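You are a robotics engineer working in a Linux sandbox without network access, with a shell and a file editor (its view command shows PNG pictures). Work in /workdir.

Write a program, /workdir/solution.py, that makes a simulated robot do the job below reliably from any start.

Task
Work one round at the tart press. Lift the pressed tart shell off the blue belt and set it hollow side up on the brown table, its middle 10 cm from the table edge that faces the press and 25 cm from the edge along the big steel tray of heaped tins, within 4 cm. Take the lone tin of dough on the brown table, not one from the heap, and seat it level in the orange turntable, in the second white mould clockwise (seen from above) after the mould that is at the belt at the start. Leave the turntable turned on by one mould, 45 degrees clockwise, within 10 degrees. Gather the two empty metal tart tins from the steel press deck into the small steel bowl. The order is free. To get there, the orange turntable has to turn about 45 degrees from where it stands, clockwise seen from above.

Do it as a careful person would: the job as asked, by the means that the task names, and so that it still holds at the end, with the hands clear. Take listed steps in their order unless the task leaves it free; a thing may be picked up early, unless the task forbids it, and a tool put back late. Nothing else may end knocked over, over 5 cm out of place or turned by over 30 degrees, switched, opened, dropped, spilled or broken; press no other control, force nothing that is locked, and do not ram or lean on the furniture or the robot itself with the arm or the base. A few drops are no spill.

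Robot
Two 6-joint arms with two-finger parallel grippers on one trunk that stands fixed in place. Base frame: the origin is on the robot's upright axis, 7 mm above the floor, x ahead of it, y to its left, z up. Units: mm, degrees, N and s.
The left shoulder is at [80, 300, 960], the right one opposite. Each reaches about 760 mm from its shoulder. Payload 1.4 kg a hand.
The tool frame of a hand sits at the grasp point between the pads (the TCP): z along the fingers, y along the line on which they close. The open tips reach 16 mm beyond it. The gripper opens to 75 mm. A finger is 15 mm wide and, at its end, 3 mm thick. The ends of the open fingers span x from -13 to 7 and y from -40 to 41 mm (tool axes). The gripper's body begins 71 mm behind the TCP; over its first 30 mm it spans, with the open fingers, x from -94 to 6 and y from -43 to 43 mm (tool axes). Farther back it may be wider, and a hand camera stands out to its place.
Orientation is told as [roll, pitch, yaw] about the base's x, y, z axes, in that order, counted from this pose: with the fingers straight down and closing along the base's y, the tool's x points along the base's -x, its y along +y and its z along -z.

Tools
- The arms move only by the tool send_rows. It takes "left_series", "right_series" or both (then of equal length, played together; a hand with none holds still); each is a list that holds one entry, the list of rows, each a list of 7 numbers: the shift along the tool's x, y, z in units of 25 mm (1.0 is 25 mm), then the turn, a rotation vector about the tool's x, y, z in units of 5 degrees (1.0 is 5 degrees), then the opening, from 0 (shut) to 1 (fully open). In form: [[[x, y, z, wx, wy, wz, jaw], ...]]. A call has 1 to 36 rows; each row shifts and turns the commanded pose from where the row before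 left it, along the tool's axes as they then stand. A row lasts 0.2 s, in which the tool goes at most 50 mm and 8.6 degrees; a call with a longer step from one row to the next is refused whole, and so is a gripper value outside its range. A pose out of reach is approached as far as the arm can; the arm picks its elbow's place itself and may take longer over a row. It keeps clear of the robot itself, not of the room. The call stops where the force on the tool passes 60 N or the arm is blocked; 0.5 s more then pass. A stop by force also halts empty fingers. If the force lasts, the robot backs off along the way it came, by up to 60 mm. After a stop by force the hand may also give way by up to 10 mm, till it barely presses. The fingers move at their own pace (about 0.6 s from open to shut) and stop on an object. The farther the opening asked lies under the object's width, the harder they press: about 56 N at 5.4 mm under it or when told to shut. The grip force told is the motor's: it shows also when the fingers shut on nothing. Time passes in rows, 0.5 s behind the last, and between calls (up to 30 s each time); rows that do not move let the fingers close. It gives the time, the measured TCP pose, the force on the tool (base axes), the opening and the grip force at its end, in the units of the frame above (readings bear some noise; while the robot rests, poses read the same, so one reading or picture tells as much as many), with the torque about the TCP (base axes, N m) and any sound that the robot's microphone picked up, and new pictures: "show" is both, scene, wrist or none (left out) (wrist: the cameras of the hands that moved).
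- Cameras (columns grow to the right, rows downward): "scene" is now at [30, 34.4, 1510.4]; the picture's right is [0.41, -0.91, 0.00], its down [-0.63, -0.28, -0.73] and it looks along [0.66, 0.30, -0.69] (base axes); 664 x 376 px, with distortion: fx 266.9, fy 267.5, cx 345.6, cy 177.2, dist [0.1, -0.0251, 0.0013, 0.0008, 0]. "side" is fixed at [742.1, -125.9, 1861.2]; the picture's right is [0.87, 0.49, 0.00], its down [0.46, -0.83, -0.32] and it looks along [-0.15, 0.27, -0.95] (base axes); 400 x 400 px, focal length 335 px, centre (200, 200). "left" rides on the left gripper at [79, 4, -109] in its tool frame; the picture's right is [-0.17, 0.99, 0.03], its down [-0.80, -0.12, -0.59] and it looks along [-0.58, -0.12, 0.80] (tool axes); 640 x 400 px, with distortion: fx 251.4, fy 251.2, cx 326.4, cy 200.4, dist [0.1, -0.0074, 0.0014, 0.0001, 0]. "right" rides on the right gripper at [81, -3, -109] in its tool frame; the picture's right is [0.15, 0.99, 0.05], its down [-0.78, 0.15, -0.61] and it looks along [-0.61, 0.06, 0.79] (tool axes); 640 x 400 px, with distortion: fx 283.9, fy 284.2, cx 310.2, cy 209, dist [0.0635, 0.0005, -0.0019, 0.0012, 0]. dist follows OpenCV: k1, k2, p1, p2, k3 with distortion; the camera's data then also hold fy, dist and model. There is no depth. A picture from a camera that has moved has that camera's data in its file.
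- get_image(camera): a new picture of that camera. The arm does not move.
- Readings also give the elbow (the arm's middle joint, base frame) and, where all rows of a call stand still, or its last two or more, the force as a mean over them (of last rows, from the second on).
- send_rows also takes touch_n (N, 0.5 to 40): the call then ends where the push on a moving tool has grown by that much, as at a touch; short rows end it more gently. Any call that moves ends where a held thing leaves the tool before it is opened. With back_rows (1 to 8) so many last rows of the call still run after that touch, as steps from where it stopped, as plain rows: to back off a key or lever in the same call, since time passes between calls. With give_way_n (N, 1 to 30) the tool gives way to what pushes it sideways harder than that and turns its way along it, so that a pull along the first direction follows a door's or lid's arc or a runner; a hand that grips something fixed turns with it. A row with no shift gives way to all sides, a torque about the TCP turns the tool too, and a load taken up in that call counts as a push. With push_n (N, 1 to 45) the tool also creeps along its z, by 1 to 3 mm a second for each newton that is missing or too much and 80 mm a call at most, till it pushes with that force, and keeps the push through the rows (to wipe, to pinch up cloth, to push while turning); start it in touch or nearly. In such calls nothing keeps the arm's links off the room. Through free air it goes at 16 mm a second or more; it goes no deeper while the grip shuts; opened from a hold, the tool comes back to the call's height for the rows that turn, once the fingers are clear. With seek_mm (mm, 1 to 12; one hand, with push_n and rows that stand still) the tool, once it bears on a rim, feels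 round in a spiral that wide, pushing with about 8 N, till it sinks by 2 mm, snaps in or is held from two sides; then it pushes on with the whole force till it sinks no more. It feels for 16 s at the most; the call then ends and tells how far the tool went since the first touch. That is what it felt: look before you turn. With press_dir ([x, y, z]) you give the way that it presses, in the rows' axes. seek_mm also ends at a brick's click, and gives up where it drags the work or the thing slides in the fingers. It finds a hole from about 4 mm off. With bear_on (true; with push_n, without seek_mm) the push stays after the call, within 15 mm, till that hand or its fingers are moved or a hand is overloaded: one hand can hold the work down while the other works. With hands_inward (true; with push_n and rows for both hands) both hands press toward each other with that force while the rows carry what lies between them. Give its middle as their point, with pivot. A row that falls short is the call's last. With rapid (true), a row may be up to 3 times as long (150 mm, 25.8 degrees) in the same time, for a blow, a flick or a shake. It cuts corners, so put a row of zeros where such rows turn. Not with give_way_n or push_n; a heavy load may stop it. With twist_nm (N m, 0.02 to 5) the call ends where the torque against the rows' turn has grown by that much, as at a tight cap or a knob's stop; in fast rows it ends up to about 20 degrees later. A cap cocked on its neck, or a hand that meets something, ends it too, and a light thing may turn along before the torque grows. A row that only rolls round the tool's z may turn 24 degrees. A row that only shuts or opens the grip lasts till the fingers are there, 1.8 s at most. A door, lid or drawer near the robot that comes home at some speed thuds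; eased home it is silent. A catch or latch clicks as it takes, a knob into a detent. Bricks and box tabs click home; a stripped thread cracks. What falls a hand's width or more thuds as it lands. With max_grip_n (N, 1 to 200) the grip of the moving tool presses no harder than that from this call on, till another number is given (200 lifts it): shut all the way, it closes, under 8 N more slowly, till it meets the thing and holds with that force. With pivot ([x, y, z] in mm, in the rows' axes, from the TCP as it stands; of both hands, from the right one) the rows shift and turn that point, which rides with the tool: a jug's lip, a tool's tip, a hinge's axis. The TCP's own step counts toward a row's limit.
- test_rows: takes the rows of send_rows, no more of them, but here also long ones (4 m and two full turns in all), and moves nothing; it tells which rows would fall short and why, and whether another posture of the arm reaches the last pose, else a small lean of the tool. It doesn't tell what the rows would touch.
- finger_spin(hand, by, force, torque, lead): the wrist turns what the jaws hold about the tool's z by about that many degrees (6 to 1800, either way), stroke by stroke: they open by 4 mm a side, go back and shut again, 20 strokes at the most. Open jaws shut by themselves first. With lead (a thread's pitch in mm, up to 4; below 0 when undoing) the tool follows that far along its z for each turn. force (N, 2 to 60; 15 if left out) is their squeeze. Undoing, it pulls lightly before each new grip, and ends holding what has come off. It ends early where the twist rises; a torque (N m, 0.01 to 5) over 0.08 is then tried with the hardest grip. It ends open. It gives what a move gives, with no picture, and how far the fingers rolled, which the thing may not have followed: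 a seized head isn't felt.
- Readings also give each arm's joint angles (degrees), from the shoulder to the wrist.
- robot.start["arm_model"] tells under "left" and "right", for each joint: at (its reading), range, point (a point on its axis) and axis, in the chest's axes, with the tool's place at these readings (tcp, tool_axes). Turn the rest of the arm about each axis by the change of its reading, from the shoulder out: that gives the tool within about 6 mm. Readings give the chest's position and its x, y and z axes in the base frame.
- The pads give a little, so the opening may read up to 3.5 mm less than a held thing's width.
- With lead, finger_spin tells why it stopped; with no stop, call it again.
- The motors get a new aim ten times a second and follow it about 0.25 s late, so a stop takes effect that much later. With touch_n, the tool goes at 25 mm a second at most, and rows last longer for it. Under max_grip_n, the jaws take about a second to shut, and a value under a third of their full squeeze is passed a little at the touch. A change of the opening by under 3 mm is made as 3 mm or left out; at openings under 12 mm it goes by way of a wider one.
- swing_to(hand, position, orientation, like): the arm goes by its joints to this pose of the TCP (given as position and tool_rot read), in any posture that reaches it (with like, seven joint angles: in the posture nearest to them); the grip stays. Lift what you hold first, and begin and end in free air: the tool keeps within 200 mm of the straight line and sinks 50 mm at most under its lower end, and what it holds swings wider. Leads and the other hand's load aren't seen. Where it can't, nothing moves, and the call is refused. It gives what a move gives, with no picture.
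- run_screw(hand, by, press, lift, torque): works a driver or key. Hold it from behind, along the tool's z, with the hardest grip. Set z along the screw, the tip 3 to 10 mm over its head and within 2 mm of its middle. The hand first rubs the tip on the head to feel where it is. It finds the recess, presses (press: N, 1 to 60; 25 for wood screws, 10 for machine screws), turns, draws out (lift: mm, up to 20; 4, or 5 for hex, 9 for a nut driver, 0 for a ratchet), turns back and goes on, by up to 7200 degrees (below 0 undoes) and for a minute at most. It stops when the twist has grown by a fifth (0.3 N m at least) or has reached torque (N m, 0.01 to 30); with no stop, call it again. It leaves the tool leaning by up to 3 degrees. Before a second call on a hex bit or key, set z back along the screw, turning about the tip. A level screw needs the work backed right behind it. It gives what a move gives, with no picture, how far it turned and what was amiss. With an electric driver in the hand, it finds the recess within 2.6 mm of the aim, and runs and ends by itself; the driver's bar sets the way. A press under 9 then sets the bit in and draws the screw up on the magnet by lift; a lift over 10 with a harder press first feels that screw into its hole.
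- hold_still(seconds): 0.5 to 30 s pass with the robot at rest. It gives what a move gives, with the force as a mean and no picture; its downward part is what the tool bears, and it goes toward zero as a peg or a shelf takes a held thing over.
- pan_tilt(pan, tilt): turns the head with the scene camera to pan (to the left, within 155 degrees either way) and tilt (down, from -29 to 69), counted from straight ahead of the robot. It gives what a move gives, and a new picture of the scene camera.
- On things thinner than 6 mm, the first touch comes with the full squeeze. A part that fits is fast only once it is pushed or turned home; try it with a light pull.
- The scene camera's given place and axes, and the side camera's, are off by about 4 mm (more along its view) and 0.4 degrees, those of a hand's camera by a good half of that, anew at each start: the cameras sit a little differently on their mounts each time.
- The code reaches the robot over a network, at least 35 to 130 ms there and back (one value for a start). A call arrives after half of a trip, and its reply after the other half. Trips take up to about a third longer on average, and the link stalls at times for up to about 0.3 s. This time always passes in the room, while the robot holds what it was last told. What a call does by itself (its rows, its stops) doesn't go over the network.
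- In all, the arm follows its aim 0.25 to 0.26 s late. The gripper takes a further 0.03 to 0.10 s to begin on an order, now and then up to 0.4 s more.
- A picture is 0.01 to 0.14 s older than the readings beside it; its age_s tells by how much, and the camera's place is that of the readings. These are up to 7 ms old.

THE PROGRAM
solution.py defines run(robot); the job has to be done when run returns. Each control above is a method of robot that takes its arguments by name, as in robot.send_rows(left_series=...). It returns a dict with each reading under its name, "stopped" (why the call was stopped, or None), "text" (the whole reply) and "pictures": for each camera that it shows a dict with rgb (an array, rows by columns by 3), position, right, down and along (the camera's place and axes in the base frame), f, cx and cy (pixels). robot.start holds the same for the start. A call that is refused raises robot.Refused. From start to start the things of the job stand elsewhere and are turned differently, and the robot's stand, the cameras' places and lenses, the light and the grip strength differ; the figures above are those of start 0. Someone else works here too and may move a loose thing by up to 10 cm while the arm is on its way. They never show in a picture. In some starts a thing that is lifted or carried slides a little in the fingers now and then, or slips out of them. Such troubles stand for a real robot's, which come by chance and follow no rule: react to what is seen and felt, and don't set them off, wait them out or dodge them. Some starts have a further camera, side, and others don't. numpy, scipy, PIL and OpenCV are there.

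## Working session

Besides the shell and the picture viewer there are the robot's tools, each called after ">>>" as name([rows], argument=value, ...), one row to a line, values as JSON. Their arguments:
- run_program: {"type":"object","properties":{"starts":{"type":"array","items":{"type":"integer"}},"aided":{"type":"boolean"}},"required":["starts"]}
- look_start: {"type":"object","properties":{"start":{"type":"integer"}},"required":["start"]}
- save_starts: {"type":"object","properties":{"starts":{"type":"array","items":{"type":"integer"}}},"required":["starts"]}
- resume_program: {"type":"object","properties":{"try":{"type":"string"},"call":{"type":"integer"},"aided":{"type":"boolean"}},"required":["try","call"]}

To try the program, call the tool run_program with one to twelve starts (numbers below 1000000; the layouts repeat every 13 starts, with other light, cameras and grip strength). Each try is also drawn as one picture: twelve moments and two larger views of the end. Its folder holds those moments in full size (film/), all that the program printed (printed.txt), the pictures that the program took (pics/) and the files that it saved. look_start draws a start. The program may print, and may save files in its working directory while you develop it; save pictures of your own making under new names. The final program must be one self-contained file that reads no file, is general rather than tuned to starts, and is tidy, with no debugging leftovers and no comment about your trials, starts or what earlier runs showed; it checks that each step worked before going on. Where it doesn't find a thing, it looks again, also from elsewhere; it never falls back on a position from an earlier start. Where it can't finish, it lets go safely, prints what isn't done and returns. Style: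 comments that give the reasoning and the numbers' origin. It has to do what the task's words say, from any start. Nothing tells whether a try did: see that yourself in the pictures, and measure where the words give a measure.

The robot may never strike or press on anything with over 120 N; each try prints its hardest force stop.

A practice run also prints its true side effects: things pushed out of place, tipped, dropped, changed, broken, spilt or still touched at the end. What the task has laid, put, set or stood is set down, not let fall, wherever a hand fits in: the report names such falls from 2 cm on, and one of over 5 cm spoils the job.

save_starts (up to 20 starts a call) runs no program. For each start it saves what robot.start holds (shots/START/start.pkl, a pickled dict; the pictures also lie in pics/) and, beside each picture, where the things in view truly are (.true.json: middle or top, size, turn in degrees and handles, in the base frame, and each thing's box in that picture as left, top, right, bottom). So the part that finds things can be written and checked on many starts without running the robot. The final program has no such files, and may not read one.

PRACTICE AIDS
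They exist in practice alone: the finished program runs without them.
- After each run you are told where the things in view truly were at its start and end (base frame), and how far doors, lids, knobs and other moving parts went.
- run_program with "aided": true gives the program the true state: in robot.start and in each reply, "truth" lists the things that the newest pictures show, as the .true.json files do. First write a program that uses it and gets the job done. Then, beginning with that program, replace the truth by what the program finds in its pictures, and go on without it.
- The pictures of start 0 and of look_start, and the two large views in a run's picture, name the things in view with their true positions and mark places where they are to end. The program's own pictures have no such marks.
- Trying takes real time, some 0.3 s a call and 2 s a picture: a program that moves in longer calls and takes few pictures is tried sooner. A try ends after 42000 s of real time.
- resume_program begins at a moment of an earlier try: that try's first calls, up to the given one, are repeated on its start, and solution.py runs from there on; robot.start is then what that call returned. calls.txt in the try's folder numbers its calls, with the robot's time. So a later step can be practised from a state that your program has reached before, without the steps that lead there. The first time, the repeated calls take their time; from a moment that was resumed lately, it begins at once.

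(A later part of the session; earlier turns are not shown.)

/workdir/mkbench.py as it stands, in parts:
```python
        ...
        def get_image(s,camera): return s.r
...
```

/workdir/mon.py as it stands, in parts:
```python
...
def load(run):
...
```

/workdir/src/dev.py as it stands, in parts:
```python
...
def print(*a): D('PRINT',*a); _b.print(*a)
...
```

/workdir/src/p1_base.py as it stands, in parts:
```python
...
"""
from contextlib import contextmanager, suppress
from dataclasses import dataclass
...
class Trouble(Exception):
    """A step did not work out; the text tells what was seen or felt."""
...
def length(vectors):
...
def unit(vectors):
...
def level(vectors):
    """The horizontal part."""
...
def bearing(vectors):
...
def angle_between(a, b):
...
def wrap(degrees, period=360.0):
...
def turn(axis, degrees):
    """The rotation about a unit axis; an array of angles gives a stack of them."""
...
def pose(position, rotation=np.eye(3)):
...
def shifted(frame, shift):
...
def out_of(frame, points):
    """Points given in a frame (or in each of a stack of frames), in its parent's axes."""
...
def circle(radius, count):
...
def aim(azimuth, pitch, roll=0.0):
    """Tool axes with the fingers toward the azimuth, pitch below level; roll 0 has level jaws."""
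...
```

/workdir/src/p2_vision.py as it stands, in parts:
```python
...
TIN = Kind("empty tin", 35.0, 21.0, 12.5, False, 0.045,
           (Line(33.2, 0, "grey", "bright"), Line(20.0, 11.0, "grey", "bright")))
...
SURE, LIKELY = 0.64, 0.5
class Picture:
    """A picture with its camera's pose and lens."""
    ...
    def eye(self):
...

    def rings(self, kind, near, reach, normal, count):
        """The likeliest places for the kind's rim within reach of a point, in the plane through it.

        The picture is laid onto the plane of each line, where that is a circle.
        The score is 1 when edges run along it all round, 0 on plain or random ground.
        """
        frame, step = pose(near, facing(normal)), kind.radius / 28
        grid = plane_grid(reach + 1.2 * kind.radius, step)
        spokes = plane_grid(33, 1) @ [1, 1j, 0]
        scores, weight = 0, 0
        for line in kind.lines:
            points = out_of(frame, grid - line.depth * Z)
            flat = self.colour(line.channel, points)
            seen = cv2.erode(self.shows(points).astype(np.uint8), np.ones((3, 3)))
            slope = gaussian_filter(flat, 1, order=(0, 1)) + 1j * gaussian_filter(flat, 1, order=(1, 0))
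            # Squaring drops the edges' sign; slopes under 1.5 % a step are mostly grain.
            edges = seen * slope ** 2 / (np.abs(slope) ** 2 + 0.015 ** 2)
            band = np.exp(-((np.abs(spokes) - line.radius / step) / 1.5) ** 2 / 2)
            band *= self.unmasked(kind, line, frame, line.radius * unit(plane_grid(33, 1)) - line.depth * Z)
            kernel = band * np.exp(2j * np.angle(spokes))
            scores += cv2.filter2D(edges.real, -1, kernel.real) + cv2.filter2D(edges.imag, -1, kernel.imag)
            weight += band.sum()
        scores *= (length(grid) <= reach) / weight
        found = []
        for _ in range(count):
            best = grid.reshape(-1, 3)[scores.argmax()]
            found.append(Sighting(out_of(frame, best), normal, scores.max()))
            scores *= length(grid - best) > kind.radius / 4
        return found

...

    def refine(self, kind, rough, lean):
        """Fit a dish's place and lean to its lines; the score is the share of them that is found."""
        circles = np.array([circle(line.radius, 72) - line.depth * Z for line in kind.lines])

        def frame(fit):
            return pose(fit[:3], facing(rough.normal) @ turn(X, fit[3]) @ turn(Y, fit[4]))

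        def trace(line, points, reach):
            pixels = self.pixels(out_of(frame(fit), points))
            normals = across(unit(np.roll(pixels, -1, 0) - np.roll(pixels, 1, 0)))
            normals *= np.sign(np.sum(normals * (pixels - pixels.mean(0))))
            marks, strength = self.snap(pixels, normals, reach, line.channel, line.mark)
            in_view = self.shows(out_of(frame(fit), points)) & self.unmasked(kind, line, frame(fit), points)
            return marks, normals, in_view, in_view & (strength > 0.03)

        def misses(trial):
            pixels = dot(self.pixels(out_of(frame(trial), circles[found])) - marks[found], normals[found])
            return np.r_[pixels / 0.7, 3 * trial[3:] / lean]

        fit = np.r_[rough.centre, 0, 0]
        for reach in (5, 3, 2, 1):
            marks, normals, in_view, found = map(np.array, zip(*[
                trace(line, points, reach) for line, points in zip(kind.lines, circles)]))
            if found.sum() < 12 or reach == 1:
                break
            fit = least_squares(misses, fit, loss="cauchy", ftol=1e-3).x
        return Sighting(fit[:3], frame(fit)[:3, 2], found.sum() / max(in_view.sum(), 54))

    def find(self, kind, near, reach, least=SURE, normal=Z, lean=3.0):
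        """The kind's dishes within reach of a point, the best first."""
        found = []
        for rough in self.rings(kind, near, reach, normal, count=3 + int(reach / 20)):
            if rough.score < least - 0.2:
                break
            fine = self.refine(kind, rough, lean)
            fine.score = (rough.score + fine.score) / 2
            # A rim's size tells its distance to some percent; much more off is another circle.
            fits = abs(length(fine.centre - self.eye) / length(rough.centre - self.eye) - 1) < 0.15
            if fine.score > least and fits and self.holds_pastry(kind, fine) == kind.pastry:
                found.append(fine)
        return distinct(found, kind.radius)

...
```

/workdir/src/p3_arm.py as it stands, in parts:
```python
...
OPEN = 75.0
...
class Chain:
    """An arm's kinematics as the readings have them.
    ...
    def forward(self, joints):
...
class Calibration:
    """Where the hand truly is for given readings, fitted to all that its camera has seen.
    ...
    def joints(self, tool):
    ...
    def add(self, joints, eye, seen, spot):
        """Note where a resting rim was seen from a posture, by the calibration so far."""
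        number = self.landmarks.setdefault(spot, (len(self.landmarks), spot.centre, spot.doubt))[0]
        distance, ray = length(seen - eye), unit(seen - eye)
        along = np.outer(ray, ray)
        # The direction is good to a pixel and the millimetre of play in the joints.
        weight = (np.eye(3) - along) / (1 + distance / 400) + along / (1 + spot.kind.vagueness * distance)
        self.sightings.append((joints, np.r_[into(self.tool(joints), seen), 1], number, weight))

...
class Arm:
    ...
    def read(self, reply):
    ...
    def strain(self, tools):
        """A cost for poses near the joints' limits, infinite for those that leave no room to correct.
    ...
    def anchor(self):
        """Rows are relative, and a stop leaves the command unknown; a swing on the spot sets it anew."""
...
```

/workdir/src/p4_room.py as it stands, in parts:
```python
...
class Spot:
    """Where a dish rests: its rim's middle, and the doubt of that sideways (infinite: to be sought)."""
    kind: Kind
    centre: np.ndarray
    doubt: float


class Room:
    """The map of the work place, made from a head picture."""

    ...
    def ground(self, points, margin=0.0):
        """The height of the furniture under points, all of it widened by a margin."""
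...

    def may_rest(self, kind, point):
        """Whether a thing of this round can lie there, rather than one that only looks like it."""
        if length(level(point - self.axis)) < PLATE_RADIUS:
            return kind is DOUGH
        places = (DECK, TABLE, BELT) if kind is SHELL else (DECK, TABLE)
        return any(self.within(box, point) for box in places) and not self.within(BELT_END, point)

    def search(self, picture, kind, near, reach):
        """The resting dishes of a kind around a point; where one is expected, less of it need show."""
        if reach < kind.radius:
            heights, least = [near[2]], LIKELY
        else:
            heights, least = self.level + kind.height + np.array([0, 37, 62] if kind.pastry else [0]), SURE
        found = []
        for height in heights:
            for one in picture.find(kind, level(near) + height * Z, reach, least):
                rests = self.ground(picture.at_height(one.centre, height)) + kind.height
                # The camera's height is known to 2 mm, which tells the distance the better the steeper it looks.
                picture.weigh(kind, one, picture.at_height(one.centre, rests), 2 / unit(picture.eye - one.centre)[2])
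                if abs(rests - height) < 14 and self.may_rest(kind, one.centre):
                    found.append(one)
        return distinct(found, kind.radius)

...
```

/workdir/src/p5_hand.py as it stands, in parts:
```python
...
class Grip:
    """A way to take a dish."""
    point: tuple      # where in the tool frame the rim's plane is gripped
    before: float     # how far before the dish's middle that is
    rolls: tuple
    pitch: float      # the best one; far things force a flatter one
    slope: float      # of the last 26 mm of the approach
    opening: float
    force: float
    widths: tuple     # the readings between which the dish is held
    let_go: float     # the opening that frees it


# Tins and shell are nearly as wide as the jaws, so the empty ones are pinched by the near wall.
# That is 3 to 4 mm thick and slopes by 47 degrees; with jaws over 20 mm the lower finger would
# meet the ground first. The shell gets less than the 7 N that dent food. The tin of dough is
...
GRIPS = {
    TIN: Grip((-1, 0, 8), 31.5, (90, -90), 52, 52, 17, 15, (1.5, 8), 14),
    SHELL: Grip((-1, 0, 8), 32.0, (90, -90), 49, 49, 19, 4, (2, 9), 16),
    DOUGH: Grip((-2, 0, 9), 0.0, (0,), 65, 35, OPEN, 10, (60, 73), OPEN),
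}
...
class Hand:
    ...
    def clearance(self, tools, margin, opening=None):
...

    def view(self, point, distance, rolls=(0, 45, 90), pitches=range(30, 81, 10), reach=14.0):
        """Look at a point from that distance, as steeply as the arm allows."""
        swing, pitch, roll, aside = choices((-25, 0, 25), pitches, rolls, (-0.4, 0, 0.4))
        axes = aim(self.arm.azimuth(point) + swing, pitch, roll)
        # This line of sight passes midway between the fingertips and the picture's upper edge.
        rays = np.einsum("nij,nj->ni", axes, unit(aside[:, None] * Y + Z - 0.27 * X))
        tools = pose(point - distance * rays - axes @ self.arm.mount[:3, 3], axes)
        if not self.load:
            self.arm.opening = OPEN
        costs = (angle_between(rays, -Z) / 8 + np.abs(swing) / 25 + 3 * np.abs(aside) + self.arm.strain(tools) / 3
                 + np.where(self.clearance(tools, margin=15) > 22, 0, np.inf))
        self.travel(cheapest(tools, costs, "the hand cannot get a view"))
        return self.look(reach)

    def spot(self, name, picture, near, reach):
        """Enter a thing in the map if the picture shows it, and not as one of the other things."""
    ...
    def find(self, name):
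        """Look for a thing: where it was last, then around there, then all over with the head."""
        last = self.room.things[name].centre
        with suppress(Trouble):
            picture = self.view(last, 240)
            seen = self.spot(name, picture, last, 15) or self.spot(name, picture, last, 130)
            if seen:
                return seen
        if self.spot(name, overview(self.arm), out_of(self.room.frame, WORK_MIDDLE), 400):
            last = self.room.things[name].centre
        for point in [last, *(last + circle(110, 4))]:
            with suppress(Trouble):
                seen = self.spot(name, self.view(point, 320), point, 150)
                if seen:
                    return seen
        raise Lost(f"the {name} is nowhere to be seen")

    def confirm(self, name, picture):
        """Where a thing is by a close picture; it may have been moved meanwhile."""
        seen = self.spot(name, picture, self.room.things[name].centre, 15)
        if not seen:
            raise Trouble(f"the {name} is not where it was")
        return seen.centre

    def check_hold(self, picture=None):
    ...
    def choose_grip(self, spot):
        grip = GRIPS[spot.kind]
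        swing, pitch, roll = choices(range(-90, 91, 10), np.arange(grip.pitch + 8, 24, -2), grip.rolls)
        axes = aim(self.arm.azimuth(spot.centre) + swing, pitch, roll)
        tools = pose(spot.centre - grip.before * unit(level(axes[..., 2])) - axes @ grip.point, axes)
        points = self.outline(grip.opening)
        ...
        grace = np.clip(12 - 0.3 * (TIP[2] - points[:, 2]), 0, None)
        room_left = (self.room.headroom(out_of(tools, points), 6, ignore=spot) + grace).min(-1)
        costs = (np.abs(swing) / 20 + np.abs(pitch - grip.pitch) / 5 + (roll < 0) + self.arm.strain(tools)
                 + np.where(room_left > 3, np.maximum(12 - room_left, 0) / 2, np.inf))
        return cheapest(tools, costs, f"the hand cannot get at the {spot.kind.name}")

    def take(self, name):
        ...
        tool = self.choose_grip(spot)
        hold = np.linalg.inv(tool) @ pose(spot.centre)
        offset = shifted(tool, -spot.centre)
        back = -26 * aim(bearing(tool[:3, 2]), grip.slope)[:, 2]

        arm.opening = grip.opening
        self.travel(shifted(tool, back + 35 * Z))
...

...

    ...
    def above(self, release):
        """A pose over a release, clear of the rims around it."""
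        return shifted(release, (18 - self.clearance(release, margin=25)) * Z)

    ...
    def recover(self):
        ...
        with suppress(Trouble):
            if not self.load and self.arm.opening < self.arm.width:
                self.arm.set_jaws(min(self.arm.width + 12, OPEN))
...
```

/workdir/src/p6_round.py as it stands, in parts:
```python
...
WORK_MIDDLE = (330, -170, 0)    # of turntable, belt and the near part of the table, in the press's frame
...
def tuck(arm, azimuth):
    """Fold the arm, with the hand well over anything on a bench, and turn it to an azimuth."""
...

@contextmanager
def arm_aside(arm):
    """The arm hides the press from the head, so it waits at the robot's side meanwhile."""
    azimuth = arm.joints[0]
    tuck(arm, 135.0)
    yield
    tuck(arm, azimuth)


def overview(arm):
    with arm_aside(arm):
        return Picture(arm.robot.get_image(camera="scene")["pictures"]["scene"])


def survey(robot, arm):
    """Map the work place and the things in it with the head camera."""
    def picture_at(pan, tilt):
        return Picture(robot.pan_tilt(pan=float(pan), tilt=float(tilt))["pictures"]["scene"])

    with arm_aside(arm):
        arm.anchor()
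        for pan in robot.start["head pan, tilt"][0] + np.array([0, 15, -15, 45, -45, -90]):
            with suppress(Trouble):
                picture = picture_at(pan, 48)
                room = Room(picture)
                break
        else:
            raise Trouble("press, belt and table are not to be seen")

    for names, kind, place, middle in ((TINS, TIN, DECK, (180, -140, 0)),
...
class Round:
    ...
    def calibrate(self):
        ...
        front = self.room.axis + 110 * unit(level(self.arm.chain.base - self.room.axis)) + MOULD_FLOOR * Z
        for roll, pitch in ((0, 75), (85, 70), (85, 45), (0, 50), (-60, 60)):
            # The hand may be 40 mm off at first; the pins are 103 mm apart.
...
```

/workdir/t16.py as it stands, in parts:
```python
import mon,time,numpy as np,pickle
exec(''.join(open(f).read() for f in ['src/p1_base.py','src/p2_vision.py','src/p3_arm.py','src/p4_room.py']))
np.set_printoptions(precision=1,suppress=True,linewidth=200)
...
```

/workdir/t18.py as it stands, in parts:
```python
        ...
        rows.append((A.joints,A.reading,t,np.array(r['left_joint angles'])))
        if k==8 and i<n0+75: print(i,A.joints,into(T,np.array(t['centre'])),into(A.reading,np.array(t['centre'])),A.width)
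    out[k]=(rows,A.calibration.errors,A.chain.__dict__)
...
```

```bash
cd /workdir && sed -i 's/if k==8 and i<n0+75/if k==0 and i<n0+30/' t18.py && python3 t18.py; grep -v look runs/008_start0/dbg.txt | tail; grep -v look runs/008_start2/dbg.txt | tail -5
```

```text
End()
{'name': 'tin of dough', 'centre': [587.0, 98.0, 943.0], 'size': [70.0, 71.0, 14.0], 'yaw': -23.0, 'tilt': 2, 'foot_top_z': [934.0, 951.0]}
27 [-20.5  37.7  50.8  50.8  -1.2  -4.8] [-1.8 -7.1 15.9] [ 8.1  3.3 21.2] 68.9
28 [-29.9  38.1  59.8  37.1  -0.3  -0.1] [-3.2 -4.9 14.9] [ 8.   6.6 20.2] 68.9
29 [-30.   43.3  50.9  40.4  -0.2  -0.2] [-3.4 -4.8 15.2] [ 8.3  6.7 20.7] 68.9
30 [-30.   47.5  43.3  43.9  -0.3  -0.1] [-3.7 -5.1 15.3] [ 8.3  6.5 20.9] 68.9
31 [-30.   51.   37.   46.7  -0.3  -0.1] [-4.2 -5.7 15.5] [ 8.2  5.9 21.3] 68.9
32 [-30.1  53.7  32.   49.   -0.3  -0.1] [-3.4 -4.4 14.6] [ 9.   7.2 20.4] 68.9
33 [-30.2  56.   27.7  51.   -0.3  -0.1] [-1.4 -3.6 14.3] [11.2  8.2 20.1] 68.9
34 [-30.3  58.1  23.9  52.7  -0.2  -0.1] [ 0.3 -2.8 13.2] [12.9  9.2 18.9] 68.9
35 [-30.5  60.9  18.6  55.2  -0.3  -0. ] [ 2.1 -1.  13.1] [14.7 11.2 18.7] 68.9
36 [-30.6  62.5  15.8  56.4  -0.3   0. ] [ 3.4 -0.  12.3] [16.  12.2 17.9] 68.9
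37 [-30.5  64.7  12.   58.   -0.2   0. ] [ 4.8  3.5 12.3] [17.7 15.8 17.6] 68.9
38 [-30.3  64.7  14.4  57.4  -0.3  -0. ] [ 5.5  1.4 13.6] [17.8 13.7 19.1] 68.9
39 [-30.2  62.6  18.3  55.9  -0.3  -0. ] [ 3.5  0.4 13.9] [15.7 12.5 19.4] 68.9
40 [-30.1  60.1  22.7  53.8  -0.3  -0. ] [ 2.3 -0.8 14.7] [14.4 11.3 20.2] 68.9
41 [-30.   58.1  26.3  52.3  -0.2  -0.1] [ 0.8 -1.4 15.3] [12.9 10.6 20.8] 68.9
42 [-29.9  55.5  31.1  50.   -0.2  -0.2] [-1.  -4.4 16.1] [11.1  7.4 21.8] 68.9
43 [-29.9  52.9  35.7  48.   -0.3  -0.1] [-1.4 -4.6 16.1] [10.5  7.1 21.6] 68.9
44 [-29.9  49.7  41.5  45.5  -0.3  -0.1] [-2.2 -5.3 16.6] [ 9.6  6.4 22.1] 68.9
45 [-30.   45.6  48.9  42.1  -0.3  -0.1] [-1.5 -5.1 15.8] [ 9.9  6.7 21.1] 68.9
46 [-15.4  39.4  60.1  46.3  -0.2   0.1] [-2.6 -7.4 15.1] [ 6.1  0.9 20. ] 68.9
47 [-15.3  43.5  50.6  50.7  -0.2   0.1] [-3.  -8.3 14.3] [ 6.3 -0.  19.6] 68.9
48 [-15.3  47.6  43.   53.8  -0.2   0.2] [-3.6 -8.2 14.5] [ 6.1  0.  20. ] 68.9
49 [-15.3  50.9  37.   56.6  -0.2   0.1] [-3.5 -7.7 14. ] [ 6.3  0.5 19.6] 68.9
50 [-15.4  53.8  31.9  59.   -0.2   0.1] [-2.4 -6.1 13.7] [ 7.4  2.2 19.3] 68.9
51 [-15.5  55.9  27.7  60.9  -0.2   0.1] [ 0.4 -4.2 13.7] [10.1  4.4 19.2] 68.9
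52 [-15.5  58.   24.1  62.4  -0.2   0.1] [ 1.5 -2.2 13.2] [11.2  6.4 18.7] 68.9
53 [-15.6  60.3  19.8  64.4  -0.2   0.1] [ 3.   0.5 12.4] [12.6  9.2 17.8] 68.9
54 [-15.4  62.   16.7  65.8  -0.2   0.2] [ 4.9  2.1 12.3] [14.5 10.9 17.7] 68.9
55 [-15.4  64.6  12.   67.9  -0.2   0.2] [ 6.1  4.8 13. ] [16.  13.8 18.2] 68.9
56 [-15.3  64.8  14.   67.4  -0.2   0.1] [ 6.2  3.3 13.7] [15.5 12.3 18.9] 68.9
End()
{'name': 'tin of dough', 'centre': [569.0, 227.0, 949.0], 'size': [70.0, 71.0, 14.0], 'yaw': -10.0, 'tilt': 2, 'foot_top_z': [940.0, 957.0]}
End()
{'name': 'tin of dough', 'centre': [622.0, 79.0, 955.0], 'size': [70.0, 71.0, 14.0], 'yaw': -83.0, 'tilt': 2, 'foot_top_z': [946.0, 964.0]}
[17]  spot tin of dough 15 [ 418.7 -216.    13.4] s 0.94 lean 1 el 68 true-est [ 0.5 -7.   0.3] tilt 0
[17] grip tin of dough at [ 412.3 -219.3   18.7] pitch 51 swing 0 roll -5 elbow 45
[19]  spot tin of dough 15 [ 417.2 -215.2   13.3] s 0.94 lean 1 el 30 true-est [ 0.8 -8.7  0.4] tilt 0
[20]   settle 0 [ 0.1  0.4 -0.6] F [-3.2  0.   3.1]
[21]  spot tin of dough 15 [ 416.8 -214.6   12.1] s 0.93 lean 1 el 20 true-est [ 0.7 -9.4  1.6] tilt 0
[22]   settle 0 [-0.1  0.6 -1.2] F [-9.5  2.9  0.6]
[23]   jaws (0, 10) 69.10 13.40
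[25]   hold [-6.2 -1.2 12.7] [-62.9   0.5 -77.7] w 69.30 true-est [-4.8 -6.1  0.8] tilt 1
[26]   jaws (0, 30) 68.90 25.90
[27] EXP START
[26]   settle 2 [ 0.8 -0.5 -0.3] F [ 0.9 -0.9 -1.7]
[27]   jaws (0, 10) 69.20 12.80
[29]   hold [-5.1 -1.8 10.6] [-51.4   1.1 -85.8] w 69.20 true-est [-15.3   1.6  10.2] tilt 1
[30]   jaws (0, 30) 69.00 30.10
[31] EXP START
```

```bash
cd /workdir && cat > t19.py <<'E'
import pickle,numpy as np
exec(''.join(open(f'src/{f}.py').read() for f in ('p1_base','p2_vision','p3_arm')))
np.set_printoptions(precision=2,suppress=True,linewidth=200)
out=pickle.load(open('tmp/e5.pkl','rb'))
for k,(rows,err,cd) in out.items():
    ch=Chain.__new__(Chain); ch.__dict__=cd
    q=np.array([r[0] for r in rows]); p=np.array([r[2]['centre'] for r in rows]); yaw=np.array([r[2]['yaw'] for r in rows]); tilt=np.array([r[2]['tilt'] for r in rows],float)
    keep=q[:,2]>36; q,p,yaw,tilt=q[keep],p[keep],yaw[keep],tilt[keep]
    print('start',k,len(q),'online',err[[0,1,2,3,4,5,12,13,14,15]])
    T0=ch.forward(q); R0=T0[0,:3,:3].T@turn(Z,yaw[0])
    def dq(x,gain):
        d=x[:6]+0*q
        if gain: d=d+x[6:12]*np.radians(q-Calibration.MID_POSTURE)
        return d
    for gain in (0,1):
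        def rp(x):
            T=ch.forward(q+dq(x,gain)); return np.r_[(T[:,:3,3]+T[:,:3,:3]@(np.array([-4,0,14])+x[12:15])+x[15:18]-p).ravel(),x[:12]/3,x[12:15]/3,x[15:]/3]
        s=least_squares(rp,np.zeros(18)); print(' pos gain',gain,'rms',np.sqrt(np.mean(s.fun[:-18]**2)).round(2),s.x)
        def ro(x):
            R=ch.forward(q+dq(x,gain))[:,:3,:3]@R0@Rotation.from_rotvec(x[12:15],degrees=True).as_matrix()
            return np.r_[wrap(bearing(R[:,:,0])-yaw)/.4,(angle_between(R[:,:,2],Z)-tilt)/.4,x/3]
        s=least_squares(ro,np.zeros(15),loss='soft_l1'); print(' ori gain',gain,'med',np.median(np.abs(s.fun[:-15])*.4).round(2),s.x)
E
python3 t19.py; cut -c1-250 runs/008_start2/dbg.txt
```

```text
start 0 57 online [-0.14  0.11 -0.03  2.33  1.22  4.78  1.61  9.06 -1.13 -2.46]
 pos gain 0 rms 0.86 [-0.79 -0.02  0.24  3.47  2.06  1.44 -0.   -0.    0.    0.   -0.    0.    4.02  2.06 -2.3  14.43 -3.86 -3.  ]
 ori gain 0 med 0.22 [-0.04  1.1   1.1   1.1   1.4   0.04  0.   -0.    0.   -0.   -0.    0.   -0.96 -1.68 -0.88]
 pos gain 1 rms 0.8 [-0.91  0.64 -0.26  2.95  2.1   1.57 -0.61 -0.34 -0.06  0.17 -0.26 -0.54  4.15  2.26 -1.57  9.98 -3.45 -0.25]
 ori gain 1 med 0.24 [-0.2   1.13  1.13  1.13  1.35  0.   -0.57  0.36 -0.17 -0.2  -0.17  0.15 -0.92 -1.68 -0.8 ]
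start 2 19 online [ 0.79  0.43 -0.25  0.02 -0.77 -0.47  1.1  10.4  -4.54 -8.37]
 pos gain 0 rms 0.7 [ 1.09  0.25 -0.    1.12 -2.81 -0.75  0.   -0.    0.   -0.   -0.   -0.    3.65 -1.07 -2.75  2.77  0.13 -0.22]
 ori gain 0 med 0.11 [ 0.45  0.26  0.26  0.26  0.15  0.09  0.   -0.    0.    0.    0.   -0.   -0.42  0.84 -0.32]
 pos gain 1 rms 0.57 [ 0.22  0.48 -0.68  1.31 -0.99 -0.43 -1.05  0.56  0.12 -0.24  0.18  1.83  2.83 -0.61 -0.48 -0.84  1.14 -0.41]
 ori gain 1 med 0.08 [ 0.12  0.41  0.41  0.41 -0.13 -0.14  0.6  -0.3   0.84  0.41 -0.02 -0.6  -0.19  0.59  0.06]
start 8 76 online [ 0.42 -0.51  0.33 -0.6   0.37 -1.34  1.4  -0.   -6.3  -6.67]
 pos gain 0 rms 0.91 [-0.49 -0.1   0.28  0.16  1.73 -0.68  0.   -0.    0.   -0.    0.   -0.    9.2  -0.96 -6.11  2.25 -1.   -1.27]
 ori gain 0 med 0.29 [-0.08 -0.05 -0.05 -0.04  1.38 -0.02 -0.    0.   -0.   -0.    0.   -0.   -2.1   0.04 -1.05]
 pos gain 1 rms 0.85 [-0.52 -0.59  0.95 -0.02  1.8  -0.86 -0.1   0.17 -0.26 -0.24 -0.61  0.99  8.39 -1.22 -3.85  1.96 -0.77 -0.9 ]
 ori gain 1 med 0.27 [-0.42 -0.07 -0.07 -0.06  1.32 -0.1  -0.05 -0.82 -0.96 -0.74 -0.4   0.07 -2.02  0.17 -0.71]
[6]  look pin[-0.5_-0.2_0.5] pin[1.1_-0.2_-0.5] pin[0.4_1.8_-1.1] pin[-0.3_-0.2_0.3] tin[1.1_-0.2_-1.1]
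[8]  look pin[-0.4_-0.8_-0.6] pin[0.3_-1.3_-0.8] tin[6.9_-6._-7.3]
[10]  look pin[-0.8_0.1_0.8] pin[1.9_-0.7_-1.5] tin[13.7_-7.4_-10.2]
[12]  look pin[-1.__1.3_0.5] pin[4.9_2.6_-2.1] pin[-1.2_1.5_0.1] tin[-8.__1.6_4.2]
[14]  look pin[-1.2_1.5_-0.9]
[14] cal [ 0.5 -0.1  0.2  0.1 -0.9 -0.8  1.3  8.  -0.3 -8.6] mount [-4.1  2.1  5.5] axis [427.6 633.2 784. ] {'first empty tin': ([170.0, -172.0], 3.0), 'second empty tin': ([234.0, -92.0], 3.0), 'tart shell': ([399.0, -11.0], 3.0), 'tin of dough': (
[17]  look dough[-3.1_2.__5._] bowl[-1.5_1.6_1._]
[17]  spot tin of dough 15 [ 429.5 -188.5   13.9] s 0.93 lean 2 el 67 true-est [-12.1   0.4   9.9] tilt 0
[17] grip tin of dough at [ 424.  -191.8   19.7] pitch 59 swing 0 roll 1 elbow 46
[19]  look dough[-3.6_1.8_2.6]
[19]  spot tin of dough 15 [ 427.2 -188.5   14.2] s 0.93 lean 1 el 38 true-est [-10.3  -1.    9.7] tilt 0
[22]   settle 2 [-1.  -0.5 -0.7] F [ 0.3 -0.2  0.5]
[23]  look dough[-0.5_-0.1_1.2]
[23]  spot tin of dough 15 [ 427.5 -188.6   13.9] s 0.92 lean 1 el 25 true-est [-10.4  -0.7  10. ] tilt 0
[26]   settle 2 [ 0.8 -0.5 -0.3] F [ 0.9 -0.9 -1.7]
[27]   jaws (0, 10) 69.20 12.80
[29]  look 
[29]   hold [-5.1 -1.8 10.6] [-51.4   1.1 -85.8] w 69.20 true-est [-15.3   1.6  10.2] tilt 1
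[30]   jaws (0, 30) 69.00 30.10
[31] EXP START
```

```bash
cd /workdir
python3 - <<'E'
import re
def sub(f,a,b):
    s=open(f).read(); assert s.count(a)==1,(f,a,s.count(a)); open(f,'w').write(s.replace(a,b))
f='src/p2_vision.py'
sub(f,'''    def rings(self, kind, near, reach, normal, count):''','''    def rings(self, kind, near, reach, normal, share):''')
sub(f,'''        scores, weight = 0, 0
''','''        scores, in_view, whole = 0, 0, 0
''')
sub(f,'''            weight += band.sum()
        scores *= (length(grid) <= reach) / weight
        found = []
        for _ in range(count):''','''            in_view, whole = in_view + cv2.filter2D(seen.astype(float), -1, band), whole + band.sum()
        scores *= (length(grid) <= reach) / np.maximum(in_view, share * whole)
        found = []
        for _ in range(3 + int(reach / 20)):''')
sub(f,'''    def refine(self, kind, rough, lean):''','''    def refine(self, kind, rough, lean, share):''')
sub(f,'''max(in_view.sum(), 54))''','''max(in_view.sum(), 54 * share))''')
sub(f,'''    def find(self, kind, near, reach, least=SURE, normal=Z, lean=3.0):
        """The kind's dishes within reach of a point, the best first."""
        found = []
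        for rough in self.rings(kind, near, reach, normal, count=3 + int(reach / 20)):''','''    def find(self, kind, near, reach, least=SURE, share=1.0, normal=Z, lean=3.0):
        """The kind's dishes within reach of a point, the best first.

        A dish loses score where less than that share of it is in view.
        """
        found = []
        for rough in self.rings(kind, near, reach, normal, share):''')
sub(f,'''self.refine(kind, rough, lean)
''','''self.refine(kind, rough, lean, share)
''')
f='src/p3_arm.py'
sub(f,'''        weight = (np.eye(3) - along) / (1 + distance / 400) + along / (1 + spot.kind.vagueness * distance)''','''        # As the elbow straightens beyond 35 degrees, the hand strays by half a millimetre a degree.
        play = 1 + max(35 - joints[2], 0) / 2
        weight = (np.eye(3) - along) / (play + distance / 400) + along / (play + spot.kind.vagueness * distance)''')
f='src/p4_room.py'
sub(f,'''            heights, least = [near[2]], LIKELY
        else:
            heights, least = self.level + kind.height + np.array([0, 37, 62] if kind.pastry else [0]), SURE
''','''            heights, least, share = [near[2]], LIKELY, 0.5
        else:
            heights, least, share = self.level + kind.height + np.array([0, 37, 62] if kind.pastry else [0]), SURE, 1.0
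''')
sub(f,'''reach, least):''','''reach, least, share):''')
sub(f,'''    def may_rest(self''','''    def screened(self, eyes, point):
        """For each eye, the share of a small dish at the point that furniture hides."""
        rim = point + circle(TIN.radius, 8)
        sights = np.linspace(rim, eyes[:, None], 12)[1:]
        return (sights[..., 2] < self.ground(sights)).any(0).mean(-1)

    def may_rest(self''')
f='src/p5_hand.py'
sub(f,'''    slope: float      # of the last 26 mm of the approach
''','''    slope: float      # of the last 26 mm of the approach
    wall: float       # the slope of a pinched wall, which comes to lie flat between the pads
''')
sub(f,'''(90, -90), 52, 52, 17''','''(90, -90), 52, 52, 42, 17''')
sub(f,'''(90, -90), 49, 49, 19''','''(90, -90), 49, 49, 49, 19''')
sub(f,'''(0,), 65, 35, OPEN''','''(0,), 65, 35, 0, OPEN''')
sub(f,'''slopes by 47 degrees;''','''slopes outward;''')
sub(f,'''                 + np.where(self.clearance(tools, margin=15) > 22, 0, np.inf))''','''                 + 8 * self.room.screened(point - distance * rays, point)
                 + np.where(self.clearance(tools, margin=15) > 22, 0, np.inf))''')
sub(f,'''        seen = self.spot(name, picture, self.room.things[name].centre, 15)
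        if not seen:
            raise Trouble(f"the {name} is not where it was")
        return seen.centre
''','''        last = self.room.things[name]
        seen = self.spot(name, picture, last.centre, 15)
        # Once it has been missed and then found at the same place again, it is just hard to see from here.
        if not seen and not last.missed:
            last.missed = True
            raise Trouble(f"the {name} does not show where it was")
        return (seen or last).centre
''')
sub(f,'''        costs = (np.abs(swing) / 20 + np.abs(pitch - grip.pitch) / 5 + (roll < 0) + self.arm.strain(tools)
''','''        costs = (np.abs(swing) / 20 + np.abs(pitch - grip.pitch) / 5 + (roll < 0) / 2 + self.arm.strain(tools)
                 + 8 * self.room.screened((tools @ self.arm.mount)[:, :3, 3], spot.centre)
''')
sub(f,'''        hold = np.linalg.inv(tool) @ pose(spot.centre)
''','''        hold = np.linalg.inv(tool) @ pose(spot.centre)
        if grip.wall:
            axes = aim(0, grip.wall, np.copysign(90, hold[1, 3])).T
            hold = pose(grip.point + grip.before * axes[:, 0], axes)
''')
sub(f,'''        """A pose over a release, clear of the rims around it."""
        return shifted(release, (18 - self.clearance(release, margin=25)) * Z)''','''        """A pose over a release, clear of the rims around it, and nearer so that the arm need not stretch."""
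        way = Z - 0.25 * unit(level(release[:3, 2]))
        return shifted(release, (18 - self.clearance(release, margin=25)) * way)''')
sub(f,'''            if not self.load and self.arm.opening < self.arm.width:''','''            if not self.load and self.arm.opening == 0:''')
sub(f,'''    def view(self, point, distance, rolls=(0, 45, 90), pitches''','''    def view(self, point, distance, rolls=range(-90, 91, 45), pitches''')
sub(f,'''        costs = (angle_between(rays, -Z) / 8 + np.abs(swing) / 25 + 3 * np.abs(aside) + self.arm.strain(tools) / 3
''','''        costs = (angle_between(rays, -Z) / 8 + np.abs(swing) / 25 + 3 * np.abs(aside) + self.arm.strain(tools) / 3
                 + np.abs(roll - self.arm.joints[5]) / (20 if self.load else 200)
''')
sub('src/p4_room.py','''    doubt: float


class Room''','''    doubt: float
    missed: bool = False    # whether a close picture has failed to show it


class Room''')
f='src/p6_round.py'
sub(f,'''@contextmanager
def arm_aside(arm):
    """The arm hides the press from the head, so it waits at the robot's side meanwhile."""
    azimuth = arm.joints[0]
    tuck(arm, 135.0)
    yield
    tuck(arm, azimuth)


def overview(arm):
    with arm_aside(arm):
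        return Picture(arm.robot.get_image(camera="scene")["pictures"]["scene"])


def survey(robot, arm):
    """Map the work place and the things in it with the head camera."""
    def picture_at(pan, tilt):
        return Picture(robot.pan_tilt(pan=float(pan), tilt=float(tilt))["pictures"]["scene"])

    with arm_aside(arm):
        arm.anchor()
        for pan in robot.start["head pan, tilt"][0] + np.array([0, 15, -15, 45, -45, -90]):
            with suppress(Trouble):
                picture = picture_at(pan, 48)
                room = Room(picture)
                break
        else:
            raise Trouble("press, belt and table are not to be seen")
''','''def overview(arm, pan):
    """A head picture; the arm would hide the work, so it waits on the side that is farther off."""
    azimuth = arm.joints[0]
    tuck(arm, 135.0 if pan < 50 else -30.0)
    arm.anchor()
    reply = arm.robot.pan_tilt(pan=float(pan), tilt=48.0)
    tuck(arm, azimuth)
    return Picture(reply["pictures"]["scene"])


def survey(robot, arm):
    """Map the work place and the things in it with the head camera."""
    for pan in robot.start["head pan, tilt"][0] + np.array([0, 15, -15, 45, -45, -90]):
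        with suppress(Trouble):
            picture = overview(arm, pan)
            room = Room(picture)
            break
    else:
        raise Trouble("press, belt and table are not to be seen")
''')
sub(f,'''((0, 75), (85, 70), (85, 45), (0, 50), (-60, 60))''','''((0, 75), (85, 70), (85, 45), (0, 50), (-85, 50), (-60, 70))''')
sub('src/p5_hand.py','''        if self.spot(name, overview(self.arm), out_of(self.room.frame, WORK_MIDDLE), 400):''','''        middle = out_of(self.room.frame, WORK_MIDDLE)
        if self.spot(name, overview(self.arm, bearing(middle)), middle, 400):''')
sub('src/p1_base.py','contextmanager, ','')
E
./build.sh; python3 -c "
import pickle
for k in (0,1,2,3,4,5,6,7,8,9,10): s=pickle.load(open(f'shots/{k}/start.pkl','rb')); print(k,s['head pan, tilt'],s['left_position'])"
```

```text
0 [24.4, 43.5] [398.7, 299.2, 885.6]
1 [26.5, 54.7] [396.2, 302.8, 884.3]
2 [25.1, 49.0] [187.7, 626.7, 882.2]
3 [11.3, 55.4] [396.4, 299.9, 885.3]
4 [32.7, 52.0] [397.3, 300.6, 886.1]
5 [51.1, 58.0] [187.4, 624.8, 880.8]
6 [14.8, 49.1] [398.1, 299.5, 884.9]
7 [21.8, 48.8] [395.9, 302.8, 888.8]
8 [15.8, 39.4] [397.7, 303.0, 885.6]
9 [32.5, 44.1] [396.6, 298.1, 887.4]
10 [24.9, 55.6] [397.7, 300.7, 885.7]
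```

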